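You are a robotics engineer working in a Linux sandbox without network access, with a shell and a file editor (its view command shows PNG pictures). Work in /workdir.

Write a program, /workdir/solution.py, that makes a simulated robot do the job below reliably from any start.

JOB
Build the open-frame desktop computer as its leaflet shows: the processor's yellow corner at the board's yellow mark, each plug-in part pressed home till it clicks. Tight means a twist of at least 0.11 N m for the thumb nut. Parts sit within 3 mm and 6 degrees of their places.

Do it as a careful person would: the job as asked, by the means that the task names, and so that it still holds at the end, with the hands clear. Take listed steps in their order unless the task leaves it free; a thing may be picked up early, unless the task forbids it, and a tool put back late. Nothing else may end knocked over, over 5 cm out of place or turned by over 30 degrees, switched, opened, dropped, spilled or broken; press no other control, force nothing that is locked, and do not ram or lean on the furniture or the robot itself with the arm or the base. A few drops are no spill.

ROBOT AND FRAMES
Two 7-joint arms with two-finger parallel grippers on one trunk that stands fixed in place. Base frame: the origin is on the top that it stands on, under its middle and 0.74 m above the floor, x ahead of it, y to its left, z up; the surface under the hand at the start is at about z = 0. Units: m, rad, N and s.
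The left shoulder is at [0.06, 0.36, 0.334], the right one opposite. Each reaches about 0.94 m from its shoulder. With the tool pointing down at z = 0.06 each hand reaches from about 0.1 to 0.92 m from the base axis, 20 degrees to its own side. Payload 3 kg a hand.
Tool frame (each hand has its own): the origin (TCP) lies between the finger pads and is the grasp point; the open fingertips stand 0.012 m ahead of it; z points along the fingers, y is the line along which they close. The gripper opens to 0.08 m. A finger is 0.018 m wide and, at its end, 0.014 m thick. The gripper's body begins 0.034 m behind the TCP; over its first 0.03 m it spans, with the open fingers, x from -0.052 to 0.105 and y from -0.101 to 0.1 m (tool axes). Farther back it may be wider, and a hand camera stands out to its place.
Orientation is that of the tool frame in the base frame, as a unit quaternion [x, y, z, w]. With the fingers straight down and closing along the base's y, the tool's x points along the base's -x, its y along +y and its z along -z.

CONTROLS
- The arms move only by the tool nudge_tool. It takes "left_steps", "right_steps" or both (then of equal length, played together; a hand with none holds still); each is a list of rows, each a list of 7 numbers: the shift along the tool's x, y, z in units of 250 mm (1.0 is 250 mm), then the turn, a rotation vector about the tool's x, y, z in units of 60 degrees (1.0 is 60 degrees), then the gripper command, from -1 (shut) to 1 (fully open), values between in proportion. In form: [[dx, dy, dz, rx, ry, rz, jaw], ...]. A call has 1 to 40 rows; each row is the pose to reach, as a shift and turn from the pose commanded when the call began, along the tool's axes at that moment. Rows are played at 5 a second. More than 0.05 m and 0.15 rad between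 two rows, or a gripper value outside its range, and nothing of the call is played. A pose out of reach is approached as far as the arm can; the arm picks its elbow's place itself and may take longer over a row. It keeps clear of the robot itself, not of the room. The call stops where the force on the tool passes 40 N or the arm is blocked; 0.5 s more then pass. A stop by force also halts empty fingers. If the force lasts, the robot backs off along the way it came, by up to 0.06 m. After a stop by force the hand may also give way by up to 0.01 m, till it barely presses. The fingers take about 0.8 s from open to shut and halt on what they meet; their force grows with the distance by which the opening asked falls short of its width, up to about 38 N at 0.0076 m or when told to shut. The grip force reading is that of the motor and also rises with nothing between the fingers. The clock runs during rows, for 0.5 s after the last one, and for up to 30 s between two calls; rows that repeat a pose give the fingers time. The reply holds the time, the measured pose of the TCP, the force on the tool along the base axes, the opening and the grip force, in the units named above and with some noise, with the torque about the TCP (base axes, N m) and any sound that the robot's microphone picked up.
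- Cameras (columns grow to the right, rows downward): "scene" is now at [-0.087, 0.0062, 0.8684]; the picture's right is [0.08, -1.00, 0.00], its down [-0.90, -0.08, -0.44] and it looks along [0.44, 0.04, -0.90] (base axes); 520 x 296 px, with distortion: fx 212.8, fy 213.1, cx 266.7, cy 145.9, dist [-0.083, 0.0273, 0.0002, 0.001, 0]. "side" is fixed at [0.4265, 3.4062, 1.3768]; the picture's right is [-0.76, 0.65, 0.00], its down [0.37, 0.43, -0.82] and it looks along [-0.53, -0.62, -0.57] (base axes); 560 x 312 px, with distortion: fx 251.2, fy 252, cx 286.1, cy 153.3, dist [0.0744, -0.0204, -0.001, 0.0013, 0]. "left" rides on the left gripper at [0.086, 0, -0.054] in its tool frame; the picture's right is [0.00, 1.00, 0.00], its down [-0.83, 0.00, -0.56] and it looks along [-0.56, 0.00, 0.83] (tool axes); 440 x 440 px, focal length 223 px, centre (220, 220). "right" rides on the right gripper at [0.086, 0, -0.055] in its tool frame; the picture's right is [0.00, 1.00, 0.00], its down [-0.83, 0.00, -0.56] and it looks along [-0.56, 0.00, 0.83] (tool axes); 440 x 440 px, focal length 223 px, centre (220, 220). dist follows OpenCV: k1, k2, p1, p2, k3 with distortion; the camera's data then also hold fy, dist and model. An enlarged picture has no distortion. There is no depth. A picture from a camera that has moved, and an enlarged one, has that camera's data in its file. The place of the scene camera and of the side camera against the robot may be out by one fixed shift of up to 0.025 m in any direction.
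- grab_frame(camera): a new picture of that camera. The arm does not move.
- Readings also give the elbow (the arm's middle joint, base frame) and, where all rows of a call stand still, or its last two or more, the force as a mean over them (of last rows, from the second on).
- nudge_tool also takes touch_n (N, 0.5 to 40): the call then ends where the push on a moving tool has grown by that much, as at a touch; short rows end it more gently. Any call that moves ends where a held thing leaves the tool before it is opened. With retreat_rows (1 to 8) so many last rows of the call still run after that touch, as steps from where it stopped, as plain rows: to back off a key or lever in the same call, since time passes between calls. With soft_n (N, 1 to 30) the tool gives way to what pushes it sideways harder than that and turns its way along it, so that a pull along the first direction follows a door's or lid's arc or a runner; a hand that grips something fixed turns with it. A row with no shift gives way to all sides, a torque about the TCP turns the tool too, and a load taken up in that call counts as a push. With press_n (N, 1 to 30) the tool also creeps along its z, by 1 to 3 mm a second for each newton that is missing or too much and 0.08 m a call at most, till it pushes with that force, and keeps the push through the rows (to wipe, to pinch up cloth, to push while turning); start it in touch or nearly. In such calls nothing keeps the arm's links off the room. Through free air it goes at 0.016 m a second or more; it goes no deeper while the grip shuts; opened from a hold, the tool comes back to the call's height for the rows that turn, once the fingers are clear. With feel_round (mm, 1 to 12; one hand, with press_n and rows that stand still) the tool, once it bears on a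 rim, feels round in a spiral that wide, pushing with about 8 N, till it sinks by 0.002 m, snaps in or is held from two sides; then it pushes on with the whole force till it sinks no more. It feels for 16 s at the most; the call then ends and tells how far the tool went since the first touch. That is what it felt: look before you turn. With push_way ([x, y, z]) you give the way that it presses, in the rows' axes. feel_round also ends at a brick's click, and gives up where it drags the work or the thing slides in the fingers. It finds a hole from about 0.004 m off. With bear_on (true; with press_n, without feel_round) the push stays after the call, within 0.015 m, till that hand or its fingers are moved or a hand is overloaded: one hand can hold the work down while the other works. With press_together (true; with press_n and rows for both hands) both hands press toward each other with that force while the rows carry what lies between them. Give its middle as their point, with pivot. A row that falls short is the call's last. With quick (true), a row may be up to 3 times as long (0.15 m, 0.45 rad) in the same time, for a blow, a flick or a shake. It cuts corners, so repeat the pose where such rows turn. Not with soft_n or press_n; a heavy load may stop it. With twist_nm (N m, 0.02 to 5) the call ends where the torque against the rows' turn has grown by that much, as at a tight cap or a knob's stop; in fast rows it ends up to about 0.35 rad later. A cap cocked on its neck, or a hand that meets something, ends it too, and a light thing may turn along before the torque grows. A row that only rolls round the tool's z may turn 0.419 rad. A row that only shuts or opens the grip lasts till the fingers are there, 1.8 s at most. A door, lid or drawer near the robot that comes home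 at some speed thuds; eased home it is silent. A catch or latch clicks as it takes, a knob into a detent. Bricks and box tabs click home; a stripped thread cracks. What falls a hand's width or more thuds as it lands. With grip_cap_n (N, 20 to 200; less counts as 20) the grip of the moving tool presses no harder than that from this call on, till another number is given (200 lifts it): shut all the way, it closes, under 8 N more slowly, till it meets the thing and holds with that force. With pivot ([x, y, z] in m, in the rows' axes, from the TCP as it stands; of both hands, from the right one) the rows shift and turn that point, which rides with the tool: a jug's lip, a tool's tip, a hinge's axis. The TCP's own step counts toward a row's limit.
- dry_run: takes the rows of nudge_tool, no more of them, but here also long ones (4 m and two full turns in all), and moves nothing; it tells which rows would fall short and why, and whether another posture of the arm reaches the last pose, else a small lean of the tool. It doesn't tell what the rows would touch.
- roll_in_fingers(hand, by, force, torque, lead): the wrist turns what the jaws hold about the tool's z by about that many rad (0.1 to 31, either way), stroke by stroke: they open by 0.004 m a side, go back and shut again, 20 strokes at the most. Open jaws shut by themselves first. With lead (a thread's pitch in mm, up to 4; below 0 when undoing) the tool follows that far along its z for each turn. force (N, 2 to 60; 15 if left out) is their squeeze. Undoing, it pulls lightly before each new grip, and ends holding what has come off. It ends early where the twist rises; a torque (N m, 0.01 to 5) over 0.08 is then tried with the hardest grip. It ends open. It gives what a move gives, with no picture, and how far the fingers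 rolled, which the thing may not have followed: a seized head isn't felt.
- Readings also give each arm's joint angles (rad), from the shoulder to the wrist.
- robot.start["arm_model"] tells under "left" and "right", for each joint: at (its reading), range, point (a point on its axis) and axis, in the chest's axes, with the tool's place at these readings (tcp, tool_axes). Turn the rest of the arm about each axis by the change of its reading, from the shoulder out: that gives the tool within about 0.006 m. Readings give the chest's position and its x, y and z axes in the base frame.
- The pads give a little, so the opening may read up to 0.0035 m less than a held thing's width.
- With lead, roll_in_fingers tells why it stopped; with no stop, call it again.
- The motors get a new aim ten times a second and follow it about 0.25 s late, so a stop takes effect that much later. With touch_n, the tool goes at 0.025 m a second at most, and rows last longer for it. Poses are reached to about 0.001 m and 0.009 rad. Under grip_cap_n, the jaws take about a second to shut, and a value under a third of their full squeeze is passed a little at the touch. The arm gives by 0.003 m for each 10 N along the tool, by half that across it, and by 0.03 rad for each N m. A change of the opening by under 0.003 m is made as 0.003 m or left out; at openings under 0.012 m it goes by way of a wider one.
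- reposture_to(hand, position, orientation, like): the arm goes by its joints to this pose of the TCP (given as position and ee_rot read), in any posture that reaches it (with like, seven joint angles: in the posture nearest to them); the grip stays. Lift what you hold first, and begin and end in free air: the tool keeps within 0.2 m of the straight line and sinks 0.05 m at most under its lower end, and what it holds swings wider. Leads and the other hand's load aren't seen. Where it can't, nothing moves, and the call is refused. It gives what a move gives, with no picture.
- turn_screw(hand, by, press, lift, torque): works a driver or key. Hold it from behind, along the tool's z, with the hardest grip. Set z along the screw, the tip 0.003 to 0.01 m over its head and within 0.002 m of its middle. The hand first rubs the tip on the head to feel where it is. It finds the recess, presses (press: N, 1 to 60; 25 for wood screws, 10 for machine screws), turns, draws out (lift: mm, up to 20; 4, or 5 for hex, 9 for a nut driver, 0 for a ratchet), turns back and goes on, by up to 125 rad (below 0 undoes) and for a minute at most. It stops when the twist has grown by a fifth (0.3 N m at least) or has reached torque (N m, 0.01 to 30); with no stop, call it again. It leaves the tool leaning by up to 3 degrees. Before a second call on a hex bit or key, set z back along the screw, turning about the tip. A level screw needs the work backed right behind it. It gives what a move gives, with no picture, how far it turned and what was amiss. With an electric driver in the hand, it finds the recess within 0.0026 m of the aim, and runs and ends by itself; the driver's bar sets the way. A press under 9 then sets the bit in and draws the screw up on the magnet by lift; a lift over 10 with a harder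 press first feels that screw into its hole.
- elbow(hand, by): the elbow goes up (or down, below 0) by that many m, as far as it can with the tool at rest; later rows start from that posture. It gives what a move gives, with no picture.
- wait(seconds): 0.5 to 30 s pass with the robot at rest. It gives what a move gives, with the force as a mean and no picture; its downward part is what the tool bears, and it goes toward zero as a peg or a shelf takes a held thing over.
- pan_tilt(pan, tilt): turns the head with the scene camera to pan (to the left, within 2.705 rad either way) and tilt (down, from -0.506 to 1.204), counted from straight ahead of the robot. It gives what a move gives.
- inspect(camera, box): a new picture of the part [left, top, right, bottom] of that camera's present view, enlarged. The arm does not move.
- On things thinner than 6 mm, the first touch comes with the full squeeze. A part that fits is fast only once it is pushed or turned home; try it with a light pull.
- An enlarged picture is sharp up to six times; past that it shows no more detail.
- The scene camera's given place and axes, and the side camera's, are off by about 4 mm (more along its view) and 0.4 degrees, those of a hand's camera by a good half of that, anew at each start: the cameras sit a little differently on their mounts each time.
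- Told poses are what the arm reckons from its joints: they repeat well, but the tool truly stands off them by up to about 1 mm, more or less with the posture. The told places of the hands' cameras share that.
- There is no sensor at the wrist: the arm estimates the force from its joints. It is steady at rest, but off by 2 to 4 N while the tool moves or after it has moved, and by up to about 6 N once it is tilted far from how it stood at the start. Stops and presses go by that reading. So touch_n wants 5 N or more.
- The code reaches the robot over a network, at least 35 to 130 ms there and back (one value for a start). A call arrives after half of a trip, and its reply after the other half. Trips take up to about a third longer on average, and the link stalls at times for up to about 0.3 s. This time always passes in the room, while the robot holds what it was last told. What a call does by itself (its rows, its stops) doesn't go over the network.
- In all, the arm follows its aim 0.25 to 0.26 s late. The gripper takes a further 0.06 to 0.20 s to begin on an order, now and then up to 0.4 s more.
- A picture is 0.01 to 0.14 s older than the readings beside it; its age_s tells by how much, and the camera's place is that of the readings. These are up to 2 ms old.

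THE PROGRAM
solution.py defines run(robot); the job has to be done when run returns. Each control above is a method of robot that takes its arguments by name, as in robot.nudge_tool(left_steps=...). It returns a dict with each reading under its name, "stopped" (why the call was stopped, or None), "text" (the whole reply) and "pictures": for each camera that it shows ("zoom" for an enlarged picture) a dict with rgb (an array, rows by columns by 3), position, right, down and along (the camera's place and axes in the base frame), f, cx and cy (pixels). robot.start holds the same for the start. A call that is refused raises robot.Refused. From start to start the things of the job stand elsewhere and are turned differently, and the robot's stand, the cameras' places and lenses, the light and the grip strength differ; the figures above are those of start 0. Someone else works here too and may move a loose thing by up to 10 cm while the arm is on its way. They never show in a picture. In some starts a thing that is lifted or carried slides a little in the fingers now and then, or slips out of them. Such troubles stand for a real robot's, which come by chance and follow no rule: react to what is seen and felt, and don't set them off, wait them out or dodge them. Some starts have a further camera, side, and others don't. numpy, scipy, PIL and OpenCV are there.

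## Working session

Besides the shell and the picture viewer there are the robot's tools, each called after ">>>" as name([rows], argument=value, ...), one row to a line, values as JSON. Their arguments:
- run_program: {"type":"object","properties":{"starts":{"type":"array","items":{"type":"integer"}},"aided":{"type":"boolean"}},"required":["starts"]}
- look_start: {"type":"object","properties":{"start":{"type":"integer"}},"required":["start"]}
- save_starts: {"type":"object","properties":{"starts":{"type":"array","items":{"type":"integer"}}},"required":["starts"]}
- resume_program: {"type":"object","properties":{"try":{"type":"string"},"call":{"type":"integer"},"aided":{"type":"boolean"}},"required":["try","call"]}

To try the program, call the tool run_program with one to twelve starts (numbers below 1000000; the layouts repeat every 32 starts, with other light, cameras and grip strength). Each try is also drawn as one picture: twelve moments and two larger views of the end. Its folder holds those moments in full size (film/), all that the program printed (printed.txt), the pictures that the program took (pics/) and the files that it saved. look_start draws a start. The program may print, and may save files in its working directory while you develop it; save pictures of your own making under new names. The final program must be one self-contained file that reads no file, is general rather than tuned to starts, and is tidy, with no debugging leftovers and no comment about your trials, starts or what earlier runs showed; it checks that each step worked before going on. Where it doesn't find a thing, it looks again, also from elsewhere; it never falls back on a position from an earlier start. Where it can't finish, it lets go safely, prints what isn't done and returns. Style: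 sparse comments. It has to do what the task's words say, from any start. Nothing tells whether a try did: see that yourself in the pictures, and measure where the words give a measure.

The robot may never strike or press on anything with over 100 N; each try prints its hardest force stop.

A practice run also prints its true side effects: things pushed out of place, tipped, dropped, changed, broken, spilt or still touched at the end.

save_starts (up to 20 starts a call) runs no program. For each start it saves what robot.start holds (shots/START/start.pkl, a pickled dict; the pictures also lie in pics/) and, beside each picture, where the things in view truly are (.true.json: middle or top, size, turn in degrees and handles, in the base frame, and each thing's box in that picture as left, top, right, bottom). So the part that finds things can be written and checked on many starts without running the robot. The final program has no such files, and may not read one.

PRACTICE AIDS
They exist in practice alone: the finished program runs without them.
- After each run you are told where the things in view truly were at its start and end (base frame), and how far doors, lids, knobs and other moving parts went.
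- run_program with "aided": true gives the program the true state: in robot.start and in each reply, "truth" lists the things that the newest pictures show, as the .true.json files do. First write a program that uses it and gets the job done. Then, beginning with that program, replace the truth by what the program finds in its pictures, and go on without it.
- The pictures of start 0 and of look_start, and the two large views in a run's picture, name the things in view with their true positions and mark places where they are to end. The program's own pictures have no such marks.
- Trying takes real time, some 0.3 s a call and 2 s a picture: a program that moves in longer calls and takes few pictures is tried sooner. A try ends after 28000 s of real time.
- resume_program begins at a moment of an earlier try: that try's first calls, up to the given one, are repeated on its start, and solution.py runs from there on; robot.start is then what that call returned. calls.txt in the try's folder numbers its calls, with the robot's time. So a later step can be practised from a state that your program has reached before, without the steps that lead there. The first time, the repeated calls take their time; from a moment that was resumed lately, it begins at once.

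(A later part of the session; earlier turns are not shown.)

```bash
cd /workdir && cat dev/p3_arm.py dev/p4_hand.py
```

```text
# ---------------------------------------------------------------- arm postures and paths

MOUNT = pose(86.0, 0, -54.5) @ pose(ry=-34.1) @ pose(rz=90)
SHOULDERS = np.array([(60.0, 360.0), (60.0, -360.0)])
HAND_BALLS = np.array([(0, y, -68, 38) for y in (-68, -23, 23, 68)] + [(82, 0, -66, 33), (45, 0, -88, 22), (-38, 0, -63, 26)]
                      + [(0, y, -9, 21) for y in (-48, -16, 16, 48)], float)


def hand_down(x, y, z, yaw=0.0, lean=0.0):
    """Fingers down, the camera toward the robot at yaw 0; a lean of 34 has the camera look straight down."""
    return pose(x, y, z, rz=yaw) @ pose(ry=180 + lean)


def beads(a, b, radius):
    n = int(norm(np.subtract(b, a)) / radius) + 2
    return np.c_[np.linspace(a, b, n), np.full(n, radius)]


STAND = np.vstack([beads((5, 0, 120), (-160, 0, 830), 22), beads((-80, 0, 100), (42, 0, 100), 35),
                   [(0, 0, 30, 54), (-120, 0, 890, 75)]]
                  + [np.r_[beads((x, y, 110), (x, y, 260), 78), beads((x - 5, y, 35), (x - 80, y, 35), 80)]
                     for x, y in SHOULDERS])


class Chain:
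    """One arm's kinematics, with balls that cover its links."""

    def __init__(self, model, chest):
        self.at, self.limits = np.array(model['at']), np.array(model['range'])
        self.points = P = apply(chest, 1000 * np.array(model['point']))
        self.axes = A = unit(np.array(model['axis']))
        tool = pose(*(1000 * np.array(model['tcp'])))
        tool[:3, :3] = Rotation.from_matrix(np.array(model['tool_axes']).T).as_matrix()
        self.tool = chest @ tool
        self.K = np.array([np.cross(np.eye(3), a) for a in A])
        fore = A[4] * np.sign(A[4] @ (P[4] - P[3]))
        balls = [(0, P[0] + s * A[1], 62) for s in (-55, 55)]
        balls += [(2, P[0] + t * (P[2] - P[0]), 60) for t in (0.3, 0.55, 0.8)]
        balls += [(2, P[3] + s * A[3], 62) for s in (-55, 55)]
        balls += [(4, P[4] - d * fore, 60) for d in (320, 250, 190)]
        balls += [(4, P[4] - d * fore + s * A[5], r) for d, r in ((125, 42), (62, 46), (0, 52)) for s in (-55, 55)]
        balls += [(6, apply(self.tool, (0, 0, -d)), 48) for d in (250, 187, 125)]
        balls += [(6, apply(self.tool, b[:3]), b[3]) for b in HAND_BALLS]
        self.link, self.middles, self.radii = (np.array(column) for column in zip(*balls))

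    def links(self, Q):
        d = (np.atleast_2d(Q) - self.at)[..., None, None]
        L = np.tile(np.eye(4), (len(d), 7, 1, 1))
        L[..., :3, :3] += np.sin(d) * self.K + (1 - np.cos(d)) * (self.K @ self.K)
        L[..., :3, 3] = self.points - (L[..., :3, :3] @ self.points[..., None])[..., 0]
        for i in range(1, 7):
            L[:, i] = L[:, i - 1] @ L[:, i]
        return L

    def tools(self, Q):
        return self.links(Q)[:, 6] @ self.tool

    def balls(self, Q, load=()):
        load = np.reshape(load, (-1, 4))
        L = self.links(Q)[:, np.r_[self.link, np.full(len(load), 6)]]
        middles = np.vstack([self.middles, apply(self.tool, load[:, :3])])
        return (L[..., :3, :3] @ middles[..., None])[..., 0] + L[..., :3, 3], np.r_[self.radii, load[:, 3]]

    def solve(self, T, Q, swing=None, rounds=45):
        """Joint angles for T from each seed in Q; `swing` asks for the elbow that far out of the upright plane."""
        Q = np.array(Q, float)
        swing = np.full(len(Q), np.nan) if swing is None else swing
        side = unit(np.cross((0, 0, 1), T[:3, 3] - 200 * T[:3, 2] - self.points[0]))
        for i in range(rounds + 1):
            L = self.links(Q)
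            F = L[:, 6] @ self.tool
            a = (L[..., :3, :3] @ self.axes[..., None])[..., 0]
            p = (L[..., :3, :3] @ self.points[..., None])[..., 0] + L[..., :3, 3]
            error = np.c_[(T[:3, 3] - F[:, :3, 3]) / 300,
                          Rotation.from_matrix(T[:3, :3] @ F[:, :3, :3].transpose(0, 2, 1)).as_rotvec()]
            if i == rounds:
                return Q, norm(error, axis=1) < 1.5e-3
            asked = np.isfinite(swing) * (0.4 if i < rounds - 10 else 0.0)
            row = (np.cross(a, p[:, 3:4] - p) @ side) * (np.arange(7) < 3) / 300 * asked[:, None]
            J = np.concatenate([np.cross(a, F[:, None, :3, 3] - p) / 300, a, row[..., None]], 2)
            error = np.c_[error, asked * (np.nan_to_num(swing) - (p[:, 3] - self.points[0]) @ side) / 300]
            for _ in range(2):
                step = np.linalg.solve(J @ J.transpose(0, 2, 1) + 2e-4 * np.eye(7), J @ error[..., None])[..., 0]
                stuck = ((Q <= self.limits[:, 0] + 0.03) & (step < 0)) | ((Q >= self.limits[:, 1] - 0.03) & (step > 0))
                if not stuck.any():
                    break
                J = J * ~stuck[..., None]
            step *= np.minimum(1, 0.4 / (norm(step, axis=1, keepdims=True) + 1e-9))
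            Q = np.clip(Q + step, self.limits[:, 0] + 0.03, self.limits[:, 1] - 0.03)

    def postures(self, T, near, spare=0):
        way = T[:3, 3] - 200 * T[:3, 2] - self.points[0]
        heading = np.arctan2(way[1], way[0]) * self.axes[0, 2]
        seeds = [(s, heading, 0.25, 0, 2.3, 0, 0.9, roll) for s in (0, -90, 90, -190, 190) for roll in (-2.6, -0.8, 1.0)]
        loose = np.vstack([near, np.random.default_rng(spare).uniform(*self.limits.T, (spare, 7))])
        seeds = np.vstack([seeds, np.c_[np.full(len(loose), np.nan), loose]])
        Q, solved = self.solve(T, seeds[:, 1:], seeds[:, 0])
        return Q[solved]

    def strain(self, Q):
        margin = np.minimum(Q - self.limits[:, 0], self.limits[:, 1] - Q)
        wanted = np.array([0.3, 0.3, 0.3, 0.14, 0.3, 0.3, 0.3])
        elbow = self.balls(Q)[0][:, 5:7, 2].mean(1)
        return (3 * (np.maximum(0, 1 - margin / wanted) ** 2).sum(1) + 0.35 * np.abs(Q[:, [2, 4]]).sum(1)
                + np.maximum(0, 560 - elbow) / 200)


def box_distance(P, T, half):
    d = np.abs(apply(inv(T), P)) - half
    return norm(np.maximum(d, 0), axis=-1) + np.minimum(d.max(-1), 0)


def ball_distance(P, balls):
    square = (P * P).sum(-1)[..., None] + (balls[:, :3] ** 2).sum(1) - 2 * P @ balls[:, :3].T
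    return (np.sqrt(np.maximum(square, 0)) - balls[:, 3]).min(-1)


class Space:
    """What an arm has to keep off: the room's boxes, the things' boxes, the robot's stand and the other arm."""

    def __init__(self, chain, room, things, other, load=()):
        self.chain, self.room, self.things, self.load = chain, room, things, load
        self.balls = np.vstack([STAND, np.reshape(other, (-1, 4))])

    def clearance(self, Q, in_transit=True):
        B, r = self.chain.balls(Q, self.load)
        P, r = B[:, 2:], r[2:]
        hand = len(self.chain.radii) - len(HAND_BALLS) - 2
        own = ball_distance(P[:, 5:], self.balls) - r[5:] - 20 * (np.arange(5, len(r)) < hand + 7)
        far = ball_distance(P[:, :5], self.balls[np.abs(self.balls[:, 1] - self.chain.points[0, 1]) > 1]) - r[:5]
        upper = norm(P[:, hand - 3:, None] - B[:, None, :5], axis=-1).min(2) - 60 - r[hand - 3:]
        wrist = norm(P[:, 8:hand, None] - B[:, None, :3], axis=-1).min(2) - 90 - r[8:hand]
        free = np.min([box_distance(P, *b) for b in self.room], 0) - r
        low = np.min([P[..., 2]] + [box_distance(P, *b) for b in self.things], 0) - r
        if not in_transit:
            own, free, low = own[:, :hand - 5], free[:, :hand + 7], low[:, :hand]
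        return np.hstack([own, far, upper, wrist, free, low]).min(1)

    def passable(self, a, b, margin):
        return self.clearance(np.linspace(a, b, int(np.abs(b - a).max() / 0.03) + 2)).min() > margin

    def path(self, a, b, seed=0):
        margin = min(18.0, self.clearance(np.array([a, b])).min() - 2.0)
        if self.passable(a, b, margin):
            return [a, b]
        rng = np.random.default_rng(seed)
        trees = [[(a, None)], [(b, None)]]
        for k in range(900):
            middle = a + rng.uniform() * (b - a)
            aim = np.clip(middle + rng.normal(size=7) * min(1.2, 0.15 + k / 150), *(self.chain.limits.T + [[0.1], [-0.1]]))
            tips = []
            for tree in (trees if k % 2 else trees[::-1]):
                node = min(tree, key=lambda n: norm(n[0] - aim))
                line = np.linspace(node[0], aim, int(np.abs(aim - node[0]).max() / 0.03) + 2)
                blocked = np.flatnonzero(self.clearance(line) <= margin)
                if len(blocked):
                    if blocked[0] < 6:
                        break
                    aim = line[blocked[0] - 3]
                tree.append((aim, node))
                tips.append((tree[-1], not len(blocked)))
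            if len(tips) == 2 and tips[1][1]:
                halves = [[], []]
                for half, (node, _) in zip(halves, tips if k % 2 else tips[::-1]):
                    while node:
                        half.append(node[0])
                        node = node[1]
                return self.shortened(halves[0][::-1] + halves[1][1:], margin)
        return None

    def shortened(self, path, margin):
        for _ in range(2):
            points = [q for a, b in zip(path, path[1:]) for q in np.linspace(a, b, 4)[:-1]] + [path[-1]]
            path, i = [points[0]], 0
            while i < len(points) - 1:
                i = next((j for j in range(len(points) - 1, i + 1, -1) if self.passable(points[i], points[j], margin)), i + 1)
                path.append(points[i])
            path = path[::-1]
        return path


# ---------------------------------------------------------------- one arm with its hand and camera

# Stretches of a pad's outline: both ends and the way out of the pad.
PAD_EDGES = np.array([((8.8, 2.5, 9.3), (8.8, 8, 9.3), (0, 0, 1)), ((8.8, 9.5, 7.5), (8.8, 9.5, -3), (0, 1, 0)),
                      ((-8, 2.5, -6.2), (-8, 7, -6.2), (0, 0, -1)), ((-0.6, 8.1, -6.2), (-6.6, 8.1, -6.2), (0, 1, 0))])


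@functools.lru_cache(None)
def hand_shape(opening):
    camera, stalk = [(93, -49), (71, -62), (85, -85), (108, -70)], [(20, -88), (25, -102), (75, -66), (82, -80)]
    solids = [box(-21, 21, -101, 101, -125, -34, 'finger'), box(-52, -20, -17, 17, -82, -45, 'finger')]
    solids += [Solid([(x, y, z) for x, z in side for y in (-16, 16)], 'finger') for side in (camera, stalk)]
    outline = [(9, 0, 12), (9, 14, 12), (9, 0, -5), (10.5, 25, -22), (10.5, 25, -34), (10.5, 11, -34)]
    return Shape(solids + [Solid([(a * x, side * (opening / 2 + y), z) for x, y, z in outline for a in (-1, 1)], 'finger')
                           for side in (-1, 1)], step=4)


@functools.lru_cache(None)
def finger_shape(opening):
    return Shape(hand_shape(opening).solids[-2:], step=4)


def clearance(shape, T, things):
    """How far the shape at pose T keeps off these (shape, pose) pairs, counted up to 10 mm."""
    least = 10.0
    for other, S in things:
        M = inv(S) @ T
        if box_distance(apply(M, shape.middle), pose(*other.middle), other.half) < norm(shape.half) + 10:
            edges = apply(inv(M), other.samples[:, :3])
            edges = edges[(np.abs(edges - shape.middle) < shape.half + 10).all(1)]
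            least = min(least, other.distance(apply(M, shape.points)).min(), shape.distance(edges).min(initial=10))
    return least


def camera_pose(picture):
    T = pose(*(1000 * np.array(picture['position'])))
    T[:3, :3] = Rotation.from_matrix(np.c_[picture['right'], picture['down'], picture['along']]).as_matrix()
    return T


def pad_shift(view, tool, opening):
    """How far the dark finger pads seem to stand off their place, in the tool's axes, and how well they showed."""
    ends = np.array([(edge + np.outer((1, 1, 0), (0, opening / 2, 0))) * (1, side, 1) for edge in PAD_EDGES for side in (-1, 1)])
    a, b, out = (view.project(apply(tool, P)) for P in (ends[:, 0], ends[:, 1], ends[:, 0] + ends[:, 2]))
    across = unit(b - a) @ np.array([[0.0, 1.0], [-1.0, 0.0]])
    across = (across * np.sign((across * (out - a)).sum(1, keepdims=True)))[:, None]
    points, best = np.linspace(ends[:, 0], ends[:, 1], 8), np.zeros(3)
    for span, grain, step in (10, 0.8, 3.0), (1.6, 0.2, 1.2), (0.4, 0.05, 1.0):
        shifts = best + grid((span, span, 1.4 * span), grain) @ MOUNT[:3, :3].T
        uv = view.project(apply(tool, points[:, :, None] + shifts))
        inner, outer = (view.sample(uv + k * step * across, 0.7 * step)[..., 0] for k in (-1, 1))
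        rise = (np.exp(outer) - np.exp(inner)).mean(0)
        if step > 2:
            scores = (np.clip(outer - inner, -0.4, 0.6) - 0.3 * inner).mean((0, 1))
        else:
            scores = (rise / (np.abs(rise).max(1, keepdims=True) + 2)).mean(0)
        best = shifts[scores.argmax()]
    return best, scores.max()


def hand_looking(eye, target, yaw=0.0):
    along = unit(np.subtract(target, eye))
    right = unit(np.cross(pose(rz=yaw)[:3, 0], along))
    T = pose(*eye)
    T[:3, :3] = np.c_[right, np.cross(along, right), along]
    return T @ inv(MOUNT)


class Arm:
    """`T` is the tool's measured pose, `aim` its commanded one, `camera` the camera's true pose on the tool."""

    def __init__(self, robot, side, bench):
        self.robot, self.side, self.bench = robot, side, bench
        self.chain = Chain(robot.start['arm_model'][side], pose(*(1000 * np.array(robot.start['chest position']))))
        self.home = hand_down(260, self.chain.points[0, 1], 480)
        self.jaw, self.other = 80.0, None
        self.read(robot.start)
        self.aim = self.T
        self.camera = inv(self.T) @ camera_pose(robot.start['pictures'][side])

    def read(self, reply):
        def value(name):
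            return np.array(reply[f'{self.side}_{name}'], float)
        self.T = pose(*(1000 * value('position')))
        self.T[:3, :3] = Rotation.from_quat(value('ee_rot')).as_matrix()
        self.q, self.width = value('joint angles'), 1000 * float(value('grip_width'))
        self.force, self.moment, self.squeeze = value('contact_force'), value('moment'), float(value('finger_force'))
        self.stopped, self.text = reply['stopped'], reply['text']
        self.bench.clicks += any(line.startswith('heard') and 'snap' in line for line in self.text.split('\n'))

    @property
    def held(self):
        return next((thing for thing in self.bench.things if thing.on is self), None)

    def play(self, rows, **options):
        """Runs through rows of (pose, opening); tells whether it got to the end."""
        steps = [[*(untwist(inv(self.aim) @ T) / np.repeat([250, 60], 3)).tolist(), float(jaw) / 40 - 1] for T, jaw in rows]
        self.read(self.robot.nudge_tool(**{self.side + '_steps': steps}, **options))
        poses, self.jaw = [self.aim] + [T for T, _ in rows], rows[-1][1]
        arrived = not self.stopped and 'out of reach' not in self.text
        if "row's line" in self.text:
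            line = [a @ twist(k * untwist(inv(a) @ b)) for a, b in zip(poses, poses[1:]) for k in np.linspace(0, 1, 30)]
            self.aim = min(line, key=lambda T: norm((T - self.T) * (60, 60, 60, 1)))
        else:
            self.aim = poses[-1] if arrived and 'press_n' not in options else self.T
        self.check_hold()
        return arrived

    def check_hold(self):
        if self.held and self.jaw == 0 and (self.width < 0.7 or 'left the tool' in self.text):
            raise Lost

    def rows(self, a, b, step=25.0):
        d = untwist(inv(a) @ b)
        n = int(max(norm(d[:3]) / step, norm(d[3:]) / 6)) + 1
        return [(a @ twist(d * (k + 1) / n), self.jaw) for k in range(n)]

    def move(self, *goals, step=25.0, **options):
        rows = [row for a, b in zip((self.aim, *goals), goals) for row in self.rows(a, b, step)]
        return all(self.play(rows[i:i + 40], **options) for i in range(0, len(rows), 40))

    def open_to(self, opening):
        self.play([(self.aim, min(opening, 80.0))])

    @property
    def load(self):
        return self.held.part.balls(self.held.local) if self.held else ()

    def space(self, other=None, hands=True):
        """With the other arm at the joint angles `other`; its hand counts only with `hands`."""
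        P, r = self.other.chain.balls(self.other.q if other is None else other, self.other.load)
        count = None if hands else len(self.chain.radii) - len(HAND_BALLS) - 1
        return Space(self.chain, self.bench.room, self.bench.boxes(), np.c_[P[0], r][:count], self.load)

    def posture(self, T, space, in_transit=True, thorough=True):
        """The least awkward joint angles for T, with their cost."""
        best = np.inf, None
        for spare in (0, 60, 300) if thorough else (0,):
            Q = self.chain.postures(T, self.q, spare)
            if len(Q):
                free = space.clearance(Q, in_transit)
                cost = self.chain.strain(Q) + np.maximum(0, 30 - free) / 15 + 0.1 * np.abs(Q - self.q).max(1)
                cost[free < 0] = np.inf
                best = min(best, (cost.min(), Q[cost.argmin()]), key=lambda pair: pair[0])
            if best[0] < 3:
                break
        return best

    def go(self, T, q=None):
        """A planned move through free air."""
        space = self.space()
        q = self.posture(T, space)[1] if q is None else q
        if q is None:
            return False
        for attempt in range(3):
            self.rise()
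            path = space.path(self.q, q, attempt)
            if path and self.follow(path, T):
                return True
        log('go failed', self.side, show(T), path is None)  #dbg
        return False

    def follow(self, path, T):
        stops = [q for a, b in zip(path, path[1:]) for q in np.linspace(a, b, int(np.abs(b - a)[:6].max() / 1.2) + 2)[1:]]
        for q, goal in zip(stops, [*self.chain.tools(stops)[:-1], T]):
            try:
                self.read(self.robot.reposture_to(hand=self.side, position=(goal[:3, 3] / 1000).tolist(), like=q.tolist(),
                                                  orientation=Rotation.from_matrix(goal[:3, :3]).as_quat().tolist()))
            except self.robot.Refused:
                return False
            self.aim = self.T if self.stopped else goal
            self.check_hold()
            if self.stopped:
                return False
        return True

    def lifted(self, T, q, space, least=0.0, way=(0, 0, 1)):
        """The first pose on the way up from T that is clear of all things, with its joint angles."""
        best = -np.inf, T, q
        for height in np.arange(least, least + 141, 10):
            above = shifted(T, *(height * np.array(way)))
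            (q,), (solved,) = self.chain.solve(above, [q], rounds=12)
            free = space.clearance(q)[0] - height / 40
            if solved and free > best[0]:
                best = free, above, q
            if not solved or free + height / 40 > 20:
                break
        return best

    def glide(self, *goals):
        """Short moves through free air that keep the arm's posture."""
        for T in goals:
            (q,), (solved,) = self.chain.solve(T, [self.q], rounds=20)
            if not (solved and self.follow([self.q, q], T) or self.move(T)):
                return False
        return True

    def rise(self):
        outward = unit(min(self.aim[:2, 3] - SHOULDERS, key=norm))
        for way in (0, 0, 1), (*(0.7 * outward), 0.7):
            free, above, _ = self.lifted(self.aim, self.q, self.space(), 0, way)
            if gap(above, self.aim)[0] > 1:
                self.glide(above)
            if free > 0:
                break

    def park(self):
        if gap(self.T, self.home)[0] > 20 and not self.go(self.home):
            raise Trouble(f'the {self.side} arm found no way back')

    def look(self, zoom=1.0, at=None):
        middle = np.array([220.0, 220.0])
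        if at is not None:
            P = apply(inv(self.T @ MOUNT), at)
            middle = np.clip(middle + 223 * P[:2] / max(P[2], 1), 220 / zoom, 440 - 220 / zoom)
        frame = np.clip(np.r_[middle - 220 / zoom, middle + 220 / zoom], 0, 440)
        self.read(self.robot.wait(seconds=0.5))
        self.check_hold()
        picture = self.robot.inspect(camera=self.side, box=frame.tolist())['pictures']['zoom']
        view = View(picture, self.T @ self.camera)
        for arm in self, self.other:
            view.moving[arm] = (finger_shape if arm is self else hand_shape)(round(arm.width)), arm.T
            if arm.held:
                view.moving[arm.held] = arm.held.part.shape, arm.held.T
        return view

    def calibrate(self):
        """Finds where the camera truly sits from a picture of the fingers."""
        self.open_to(50)
        found = []
        for lean in 0, -12, 10, -25:
            if self.go(self.home @ pose(ry=lean)):
                shift, score = pad_shift(self.look(2.1, apply(self.T, (4, 0, 2))), self.T, self.width)
                log('calibration', self.side, shift, score)  #dbg
                found += [shift] * int(score > 0.6)
                agreed = [other for other in found if norm(other - shift) < 0.6]
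                if len(agreed) > 1:
                    self.camera = shifted(self.camera, *-np.mean(agreed, 0))
                    return
        raise Trouble(f'the {self.side} camera does not show the fingers well enough')

    def frame_on(self, points, margin):
        """A picture that just takes in these points."""
        P = apply(inv(self.T @ MOUNT), points)
        uv = P[:, :2] / np.maximum(P[:, 2:], 20)
        low, high = np.maximum(uv.min(0), -0.98), np.minimum(uv.max(0), 0.98)
        half = (high - low).max() / 2 + margin / np.median(P[:, 2])
        view = self.look(np.clip(0.98 / half, 1, 6), apply(self.T @ MOUNT, 100 * np.r_[(low + high) / 2, 1]))
        view.close = True
        return view
```

```bash
cd /workdir && cat dev/p5_bench.py dev/p6_grip.py
```

```text
# ---------------------------------------------------------------- what is where

LOOSE = {CARD: 1, FAN: 1, DRIVE: 1, PAD: 1, PROCESSOR: 1, SINK: 1, BUTTON: 1, NUT: 4, SPACER: 4}


class Thing:
    """A part at a pose; it rides with the thing or arm that it is `on`."""

    def __init__(self, part, T, on=None):
        self.part, self.local, self.on = part, T, on
        self.fitted, self.fallen, self.refused = False, False, []

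    @property
    def T(self):
        return self.local if self.on is None else self.on.T @ self.local

    @property
    def middle(self):
        return apply(self.T, self.part.shape.middle)

    @property
    def points(self):
        return apply(self.T, self.part.shape.points)

    def put(self, T, on):
        self.local, self.on = rigid(T if on is None else inv(on.T) @ T), on


def turned(T, about, **angles):
    return pose(*about, **angles) @ pose(*-np.asarray(about)) @ T


class Bench:
    def __init__(self, robot):
        self.robot, self.things, self.room, self.clicks = robot, [], [], 0
        self.last_seen, self.shunned = {}, []
        self.arms = [Arm(robot, side, self) for side in ('left', 'right')]
        self.arms[0].other, self.arms[1].other = self.arms[::-1]
        self.bounds = np.array([(-120.0, -760.0), (760.0, 760.0)])
        self.frame = self.board = self.holder = None

    def add(self, part, T, on=None):
        self.things.append(Thing(part, T, on))
        return self.things[-1]

    def standing(self, *but):
        return [(thing.part.shape, thing.T) for thing in self.things if thing not in but and not isinstance(thing.on, Arm)]

    def boxes(self):
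        return [(T @ pose(*shape.middle), shape.half) for shape, T in self.standing() if shape not in (LEAFLET.shape, FOOTING.shape)]

    def dress(self, views, *but):
        """Tells the views what stands in them, leaving out what is to be looked for."""
        for view in views:
            view.others = self.standing(*but, *view.moving) + [pair for key, pair in view.moving.items() if key not in but]
        return views

    def use(self, arm):
        if not arm.other.held:
            arm.other.park()

    # ---- the first look round

    def head_view(self, frame):
        picture = self.robot.inspect(camera='scene', box=frame)['pictures']['zoom']
        return View(picture, camera_pose(picture))

    def overview(self):
        """The head camera gives the walls and the three big things."""
        self.room = [(pose(1200, 0, 0), np.array([560, 2000, 2000])), (pose(0, -1020, 0), np.array([2000, 500, 2000]))]
        for arm in self.arms:
            arm.calibrate()
        self.add(FOOTING, pose())
        for pan, tilt in (0, 1.05), (0.12, 0.95), (-0.12, 1.15):
            self.robot.pan_tilt(pan=pan, tilt=tilt)
            near, wide = self.head_view([105, 70, 415, 246]), self.head_view([40, 0, 480, 250])
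            found = {part: self.big_thing(part, near) for part in (FRAME, BOARD, STOCKED)}
            leaflet = search(LEAFLET.shape, [pose(540, 0, 0, rz=-90)], [wide], grid((160, 260, 0), 6),
                             (8, 8, 15, 0.5, 0.5, 1), 'any', 6)
            log('overview', [(p.name, round(s, 2), show(T)) for p, (s, T) in found.items()], leaflet.score, show(leaflet.T))  #dbg
            if min(score for score, _ in found.values()) > 0.35 and leaflet.score > 0.45:
                break
        else:
            raise Trouble('the frame, the board, the card holder or the leaflet was not found')
        wide.others = [(LEAFLET.shape, leaflet.T)]
        mat = search(MAT.shape, [shifted(leaflet.T, 180)], [wide], grid((60, 60, 0), 6), (8, 8, 15, 0.1, 0.1, 0.5), 'any', 6)
        self.frame, self.board = self.add(FRAME, found[FRAME][1]), self.add(BOARD, found[BOARD][1])
        self.holder = self.add(HOLDER, found[STOCKED][1])
        for part, T in IN_HOLDER:
            self.add(part, T, self.holder)
        self.leaflet = self.add(LEAFLET, pose(*leaflet.T[:2, 3], rz=-90))
        self.mat = pose(*mat.T[:2, 3])
        self.furnish()

    def big_thing(self, part, view):
        sight = Sight(view)
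        T = TopView(sight, 5, self.bounds).matches(part, pose(), 1)[0][1]
        T[2, 3] = BOARD_ON_STAND if part is BOARD else 0
        fits = [refine(part.shape, T @ pose(rz=turn), [view], (8, 8, 0.1, 0.1, 0.1, 3), 'table', reach=(6, 4, 3, 2))
                for turn in (0, 90, 180, 270)]
        return max(((fit.score + 0.5 * sight.painted(part.shape, fit.T)[0], fit.T) for fit in fits), key=lambda pair: pair[0])

    def furnish(self):
        """The walls stand behind the leaflet and along the mat's right edge; the bench's far left is taken."""
        foot, y = self.leaflet.T[0, 3], self.mat[1, 3]
        self.room = [(pose(foot + 675, 0, 0), np.array([500, 2000, 2000])), (pose(0, y - 1122, 0), np.array([2000, 500, 2000])),
                     (pose(0, y + 1120, 0), np.array([2000, 500, 200])),
                     (pose(*self.leaflet.T[:2, 3], ry=27) @ pose(60, 0, 148), np.array([62, 212, 152]))]
        self.bounds = np.array([(-60, y - 630), (foot + 180, y + 610)])

    def shift_all(self, x, y):
        for thing in self.frame, self.board, self.holder, self.leaflet:
            thing.put(shifted(thing.T, x, y), None)
        self.mat = shifted(self.mat, x, y)
        self.furnish()

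    def sweep(self, phase=0):
        """Pictures from above that cover the bench."""
        (x0, y0), (x1, y1) = self.bounds
        views = []
        for arm in self.arms:
            self.use(arm)
            side = np.sign(arm.home[1, 3])
            rows = [y for y in np.linspace(y0 + 150, y1 - 150, 5 + phase % 2) if (y * side > 0) == True]
            for k, y in enumerate(sorted(rows, key=abs)):
                for x in np.linspace(x0 + 170, x1 - 230, 2 + phase % 2)[::1 if k % 2 else -1]:
                    for pull in 0.4, 0.6, 0.8:
                        eye = np.r_[(1 - pull) * np.array([x, y]) + pull * np.array([340, 250 * side]), 470 - 40 * (phase % 3)]
                        if arm.go(hand_looking(eye, (x, y, 0), 25 * (phase % 3 and (-1) ** phase))):
                            views.append(arm.look(2.0))
                            break
        return views

    def look_down(self, place, height=430.0, span=200.0, turn=0.0):
        """A picture from above that takes in `span` round the place."""
        for arm in sorted(self.arms, key=lambda arm: abs(norm(arm.chain.points[0, :2] - place[:2]) - 400)):
            self.use(arm)
            for pull in 0.1, 0.35, 0.6, 0.85:
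                eye = np.r_[(1 - pull) * place[:2] + pull * np.array([340, 0.55 * arm.home[1, 3]]), height]
                if arm.go(hand_looking(eye, place, turn)):
                    return [arm.look(np.clip(0.98 * norm(eye - place) / span, 1, 6))]
        return []

    def survey(self):
        views = self.dress(self.look_down(self.frame.middle), self.frame)
        fit = search(FRAME.shape, [self.frame.T], views, grid((39, 39, 0), 3), (5, 5, 0.1, 0.05, 0.05, 2), 'table', 3)
        if fit.score > 0.4:
            self.shift_all(*(fit.T[:2, 3] - self.frame.T[:2, 3]))
        views = self.sweep()
        for thing, shape in (self.frame, FRAME.shape), (self.board, BOARD.shape), (self.holder, STOCKED.shape):
            self.dress(views, thing, *(t for t in self.things if t.on is thing))
            fit = search(shape, [thing.T], views, grid((15, 15, 0), 3), (5, 5, 0.1, 0.05, 0.05, 2), 'table', 3)
            log('survey', thing.part.name, round(fit.score, 2), show(fit.T), show(thing.T))  #dbg
            thing.put(fit.T, None)
        self.add(REST, shifted(self.board.T, z=-self.board.T[2, 3]))
        self.gather(views, LOOSE)

    def forget(self, thing):
        self.last_seen[thing.part] = np.r_[thing.middle[:2], 15.0]
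        self.shunned += [thing.middle] * (thing.fallen and thing.on is None)
        self.things.remove(thing)

    def seek(self, part):
        """Looks for a part that is missing: round where it was last, then all over the bench."""
        place = self.last_seen.get(part)
        for look in range(0 if place is not None else 3, 7):
            if look < 3:
                views = self.look_down(place, *[(300, 130, 0), (380, 190, 50), (430, 260, -50)][look])
            else:
                views = self.sweep(look - 2)
            found = self.gather(views, {part: 1}, True, 0.62 if look < 2 else 0.52)
            if found:
                found[0].fallen = True
                return found[0]
        raise Trouble(f'the {part.name} was not found')

    def find_base(self, base):
        """Looks for the frame or the board when it is not where it was."""
        for arm in self.arms:
            arm.park()
        for turn in 0, 50, -50:
            views = self.dress(self.look_down(base.middle, 430, 260, turn), base, *(t for t in self.things if t.on is base))
            guesses = [turned(base.T, base.middle, rz=angle) for angle in range(-30, 31, 3)]
            fit = search(base.part.shape, guesses, views, grid((112, 112, 0), 4), (5, 5, 0.1, 0, 0, 2), 'table', 4)
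            log('find base', fit.score, show(fit.T))  #dbg
            if fit.score > 0.3:
                return base.put(fit.T, base.on)
        raise Trouble(f'the {base.part.name} was not found')

    def gather(self, views, wanted, fallen=False, least=0.6):
        """Adds the loose parts that the views show, the big ones first."""
        tops = [TopView(Sight(view), 2, self.bounds) for view in self.dress(views)]
        added = []
        for part, count in wanted.items():
            rests = part.rests + part.fallen * fallen
            leads = [lead for top in tops for lead in spot(top, part, rests, 4 if part.turns else 8, 65 if fallen else 16)]
            for score, T in sorted(leads, key=lambda lead: -lead[0]):
                middle = apply(T, part.shape.middle)
                if (score > least and sum(thing.part is part for thing in added) < count and not self.taken(part, middle)
                        and all(norm(middle - place) > 8 for place in self.shunned)):
                    added.append(self.add(part, T))
                    log('found', part.name, round(score, 2), show(T))  #dbg
        return added

    def taken(self, part, middle):
        for thing in self.things:
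            if thing.part.body is not None and thing.part is not BOARD or thing.part is PAD and part is not PROCESSOR:
                above = apply(inv(thing.T), (*middle[:2], thing.middle[2]))
                if not isinstance(thing.on, Arm) and (np.abs(above - thing.part.shape.middle) < thing.part.shape.half + 3).all():
                    return True
        return False


# ---------------------------------------------------------------- choosing a grip

DOWN = np.array([0, 0, -1.0])
NUT_OPENING = 19.5


class Seat:
    """Where a part belongs on its `base`. It meets the base `mouth` above there, and may be let go from `stands` down."""

    def __init__(self, part, base, place, mouth, stands=0.0):
        self.part, self.base, self.local, self.mouth, self.stands = part, base, pose(*place), mouth, stands
        self.clicks = part not in (SPACER, BOARD, NUT, PROCESSOR)

    @property
    def T(self):
        return self.base.T @ self.local


class Grip:
    """The tool's pose in the part's frame; the fingertips reach `depth` past the face that they come from."""

    def __init__(self, T, width, depth=0.0, cost=0.0, rough=False):
        self.T, self.width, self.depth, self.cost, self.rough = T, width, depth, cost, rough


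@functools.lru_cache(None)
def grips(part, way, tilts=(0,)):
    """Grips that come along `way`, one of the part's axes; the best come first."""
    body, way, found = part.body, np.array(way), []
    size, middle, down = body[:, 1] - body[:, 0], body.mean(1), np.abs(way).argmax()
    for across, sign in itertools.product({0, 1, 2} - {down}, (1, -1)):
        repeated = down == 2 and (part.turns != 1 and sign < 0 or part.turns in (0, 4) and across == 0)
        if size[across] > 68 or repeated or (part is BUTTON and across == 2):
            continue
        T = np.eye(4)
        T[:3, 1], T[:3, 2] = sign * np.eye(3)[across], way
        T[:3, 0] = np.cross(T[:3, 1], T[:3, 2])
        length = size[3 - down - across]
        depths = {min(d, size[down] - 0.3) for d in (3.3, 4.5, 5.5, 6.5, 8, 11, 14, 18, 22)}
        offsets = np.linspace(-1, 1, 11) * max(length / 2 - 9, length / 2 + 4 if length < 45 else 0)
        if part.turns == 0 and across != 2:
            depths, offsets = (depths, [0]) if down == 2 else ([size[down] - 0.3], offsets)
        for depth, offset, tilt in itertools.product(depths, offsets, tilts):
            G = T.copy()
            G[:3, 3] = middle + way * (depth - size[down] / 2) + offset * T[:3, 0]
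            overlap = min(18, length, length / 2 + 9 - abs(offset))
            cost = 16 / depth + 3 * (1 - overlap / min(18, length)) + abs(offset) / 20 + abs(tilt) / 12 + size[across] / 100
            G = G @ pose(ry=tilt) @ pose(z=-12)
            if clearance(finger_shape(round(size[across]) + 2), G, [(part.shape, pose())]) > 0:
                found.append(Grip(G, size[across], depth, cost))
    return sorted(found, key=lambda grip: grip.cost)


def equals(part, T):
    """The poses that leave the part looking as it does at T."""
    return [T @ pose(rz=turn) for turn in np.arange(0, 360, 360 / (part.turns or 36))]


def room_for(tool, opening, things):
    """How far the hand keeps off the things, the bench and the zone that the robot guards round its arms' feet."""
    hand = hand_shape(round(2 * opening) / 2)
    palm = apply(tool, hand.samples[hand.samples[:, 2] < -33, :3])
    room = min(norm(palm[:, None, :2] - SHOULDERS, axis=2).min() - 103, 0.8 + apply(tool, hand.points)[:, 2].min())
    return room if room < 0 else min(room, clearance(hand, tool, things))


def hidden(tool, things):
    """Does anything stand between the hand's camera and its fingertips?"""
    eye = (tool @ MOUNT)[:3, 3]
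    sight = apply(tool, (0, 0, 8)) - eye
    return any(shape.cast(apply(inv(T), eye), unit(sight)[None] @ T[:3, :3])[0][0] < norm(sight) - 3 for shape, T in things)


def tightness(room):
    return np.inf if room < 0.3 else 1.5 / (room + 0.3)


def awkward(tool):
    return 0.1 * (1 + tool[0, 0])


def loosened(width):
    return max(12.0, width + 4)


def screwing(tool, seat):
    return hand_down(*seat.T[:2, 3], seat.T[2, 3] + 16.5, yaw_of(tool) + 180)


class Plan:
    """`arm` takes the thing with `grip`; with a `second` grip it then hands it to the other arm."""

    def __init__(self, cost=np.inf, arm=None, grip=None, opening=None, tool=None, second=None):
        self.cost, self.arm, self.grip, self.opening, self.tool, self.second = cost, arm, grip, opening, tool, second


class Planner:
    def __init__(self, bench, thing):
        self.bench, self.thing, self.efforts = bench, thing, {}
        self.things = bench.standing(thing)

    def effort(self, arm, T):
        key = arm, tuple(np.round(T[:3, 3] / 30)), tuple(np.round(T[:3, :3].ravel() * 3))
        if key not in self.efforts:
            space = Space(arm.chain, self.bench.room, [], ())
            self.efforts[key] = 0.4 * arm.posture(T, space, False, abs(T[2, 2]) < 0.8)[0]
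        return self.efforts[key] + sum(9 for side, S in self.thing.refused if side == arm.side and near(S, T, 6, 20))

    def taking(self, tool, grip):
        """The cost of taking the thing with the tool there, and how far to open for it."""
        options = []
        for extra in 16, 10, 6:
            opening = max(12, min(80, grip.width + extra))
            room = room_for(tool, opening, self.things)
            options.append((tightness(room) + 4 / extra, opening))
            if room > 3:
                break
        cost, opening = min(options)
        return cost + (np.isfinite(cost) and hidden(tool, self.things)), opening

    def setting(self, tool, grip, seat):
        """The cost of setting the thing down with the tool there, and how far above its seat to let go."""
        options = [(np.inf, 0.0)]
        if seat.part is NUT:
            upright = screwing(tool, seat)
            room = min(room_for(upright @ pose(rz=angle), NUT_OPENING, self.things) for angle in (-14, 14))
            return tightness(min(room, room_for(tool, 20, self.things))) + 4 * hidden(upright, self.things), 0.0
        for rise in np.unique(np.linspace(0, seat.stands, 3)):
            above = shifted(tool, z=rise)
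            room = min(room_for(above, opening, self.things) for opening in (grip.width, loosened(grip.width)))
            options.append((tightness(room) + (0.7 + rise / 3 if rise else 0), rise))
            if room > 2:
                break
        return min(options)

    def endings(self, grip, seat):
        return [(*self.setting(T @ grip.T, grip, seat), T @ grip.T) for T in equals(seat.part, seat.T)]

    def easiest(self, arm, options):
        """Of (cost, extra, tool) options, the best once the arm's effort is counted."""
        best = np.inf, None, None
        for cost, extra, tool in sorted(options, key=lambda option: option[0] + awkward(option[2])):
            if cost + awkward(tool) >= best[0]:
                break
            best = min(best, (cost + awkward(tool) + self.effort(arm, tool), extra, tool), key=lambda option: option[0])
        return best

    def direct(self, seat):
        """One hand takes the thing from above and sets it in."""
        part, best = self.thing.part, Plan()
        for grip in grips(part, tuple(DOWN), (0, -15, 15)) if self.thing.T[2, 2] > 0.7 else ():
            if grip.cost + 0.7 >= best.cost:
                break
            ends = self.endings(grip, seat)
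            if grip.cost + min(end[0] for end in ends) + 0.4 >= best.cost:
                continue
            starts = [(*self.taking(T @ grip.T, grip), T @ grip.T) for T in equals(part, self.thing.T)]
            for arm in self.bench.arms:
                start, end = self.easiest(arm, starts), self.easiest(arm, ends)
                if grip.cost + start[0] + end[0] < best.cost:
                    best = Plan(grip.cost + start[0] + end[0], arm, grip, *start[1:])
        return best

    def seconds(self, seat, arm):
        """The best few grips with which that arm can set the thing in, each with its cost."""
        found = []
        for grip in grips(seat.part, tuple(DOWN)):
            if found and grip.cost > found[0][0] + 1.2:
                break
            cost = grip.cost + self.easiest(arm, self.endings(grip, seat))[0]
            found = sorted(found + [(cost, grip)], key=lambda pair: pair[0])
        return [(cost, grip) for cost, grip in found[:30] if np.isfinite(cost)]

    def relayed(self, seat):
        """One hand takes the thing as it lies and hands it to the other."""
        part, best = self.thing.part, Plan()
        for arm in self.bench.arms:
            seconds = self.seconds(seat, arm.other)
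            for T in equals(part, self.thing.T) if seconds else ():
                way = np.round(DOWN @ T[:3, :3] * 0.62)
                if DOWN @ T[:3, :3] @ way < (0.8 if part.turns else 0.996):
                    continue
                for grip in grips(part, tuple(way), (0, -15, 15, -30, 30)):
                    if grip.cost + seconds[0][0] + 0.8 >= best.cost:
                        break
                    cost, opening = self.taking(T @ grip.T, grip)
                    cost += grip.cost
                    for more, second in seconds:
                        if cost + more >= best.cost:
                            break
                        total = cost + more + tightness(between(grip, second))
                        if total < best.cost and total + self.effort(arm, T @ grip.T) < best.cost:
                            best = Plan(total + self.effort(arm, T @ grip.T), arm, grip, opening, T @ grip.T, second)
        return best

    def rough(self):
        """Any pinch by which the thing can be carried to a roomier place; it may be far off the hand's middle."""
        thing, options = self.thing, []
        bottom, top = thing.points[:, 2].min(), thing.points[:, 2].max()
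        middle = apply(thing.T, thing.part.body.mean(1))
        for yaw, lean, aside in itertools.product(range(0, 360, 10), (0, -30, 30, 45, 52, 55, 57), (0, -1, 1)):
            tool = hand_down(0, 0, 0, yaw, lean)
            corner = apply(tool, (np.clip(-lean / 4, -7, 9), 0, 12))
            sunk = apply(tool, hand_shape(80).points)[:, 2].min()
            tool = shifted(tool, *(middle - corner)[:2], max(top - 14 - corner[2], bottom + 0.6 - sunk))
            across = apply(inv(tool), thing.points)[:, 1]
            width, depth = np.ptp(across), top - tool[2, 3] - corner[2]
            if width > 70 or depth < 3 or thing.part is BUTTON and abs(tool[:3, 1] @ thing.T[:3, 2]) > 0.8:
                continue
            tool = tool @ pose(y=across.min() + width / 2 + aside * (36 - width / 2))
            skew = 1 - np.abs(tool[:3, 1] @ thing.T[:3, :3]).max() if thing.part.turns else 0
            grip = Grip(inv(thing.T) @ tool, width, depth + 6, rough=True)
            cost, opening = (tightness(room_for(tool, 80, self.things)) + 2, 80) if aside else self.taking(tool, grip)
            options.append((cost + 16 / depth + 8 * skew + abs(lean) / 30, (grip, opening), tool))
        (cost, extra, tool), arm = min(((self.easiest(arm, options), arm) for arm in self.bench.arms), key=lambda pair: pair[0][0])
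        return Plan() if tool is None else Plan(cost, arm, *extra, tool)


def between(first, second):
    """The room between two hands that hold one part."""
    least = 10.0
    for a, b in (first.width, second.width + 10), (loosened(first.width) + 2, second.width):
        least = min(least, clearance(hand_shape(round(a)), first.T, [(hand_shape(round(b)), second.T)]))
        if least < 0.3:
            break
    return least
```

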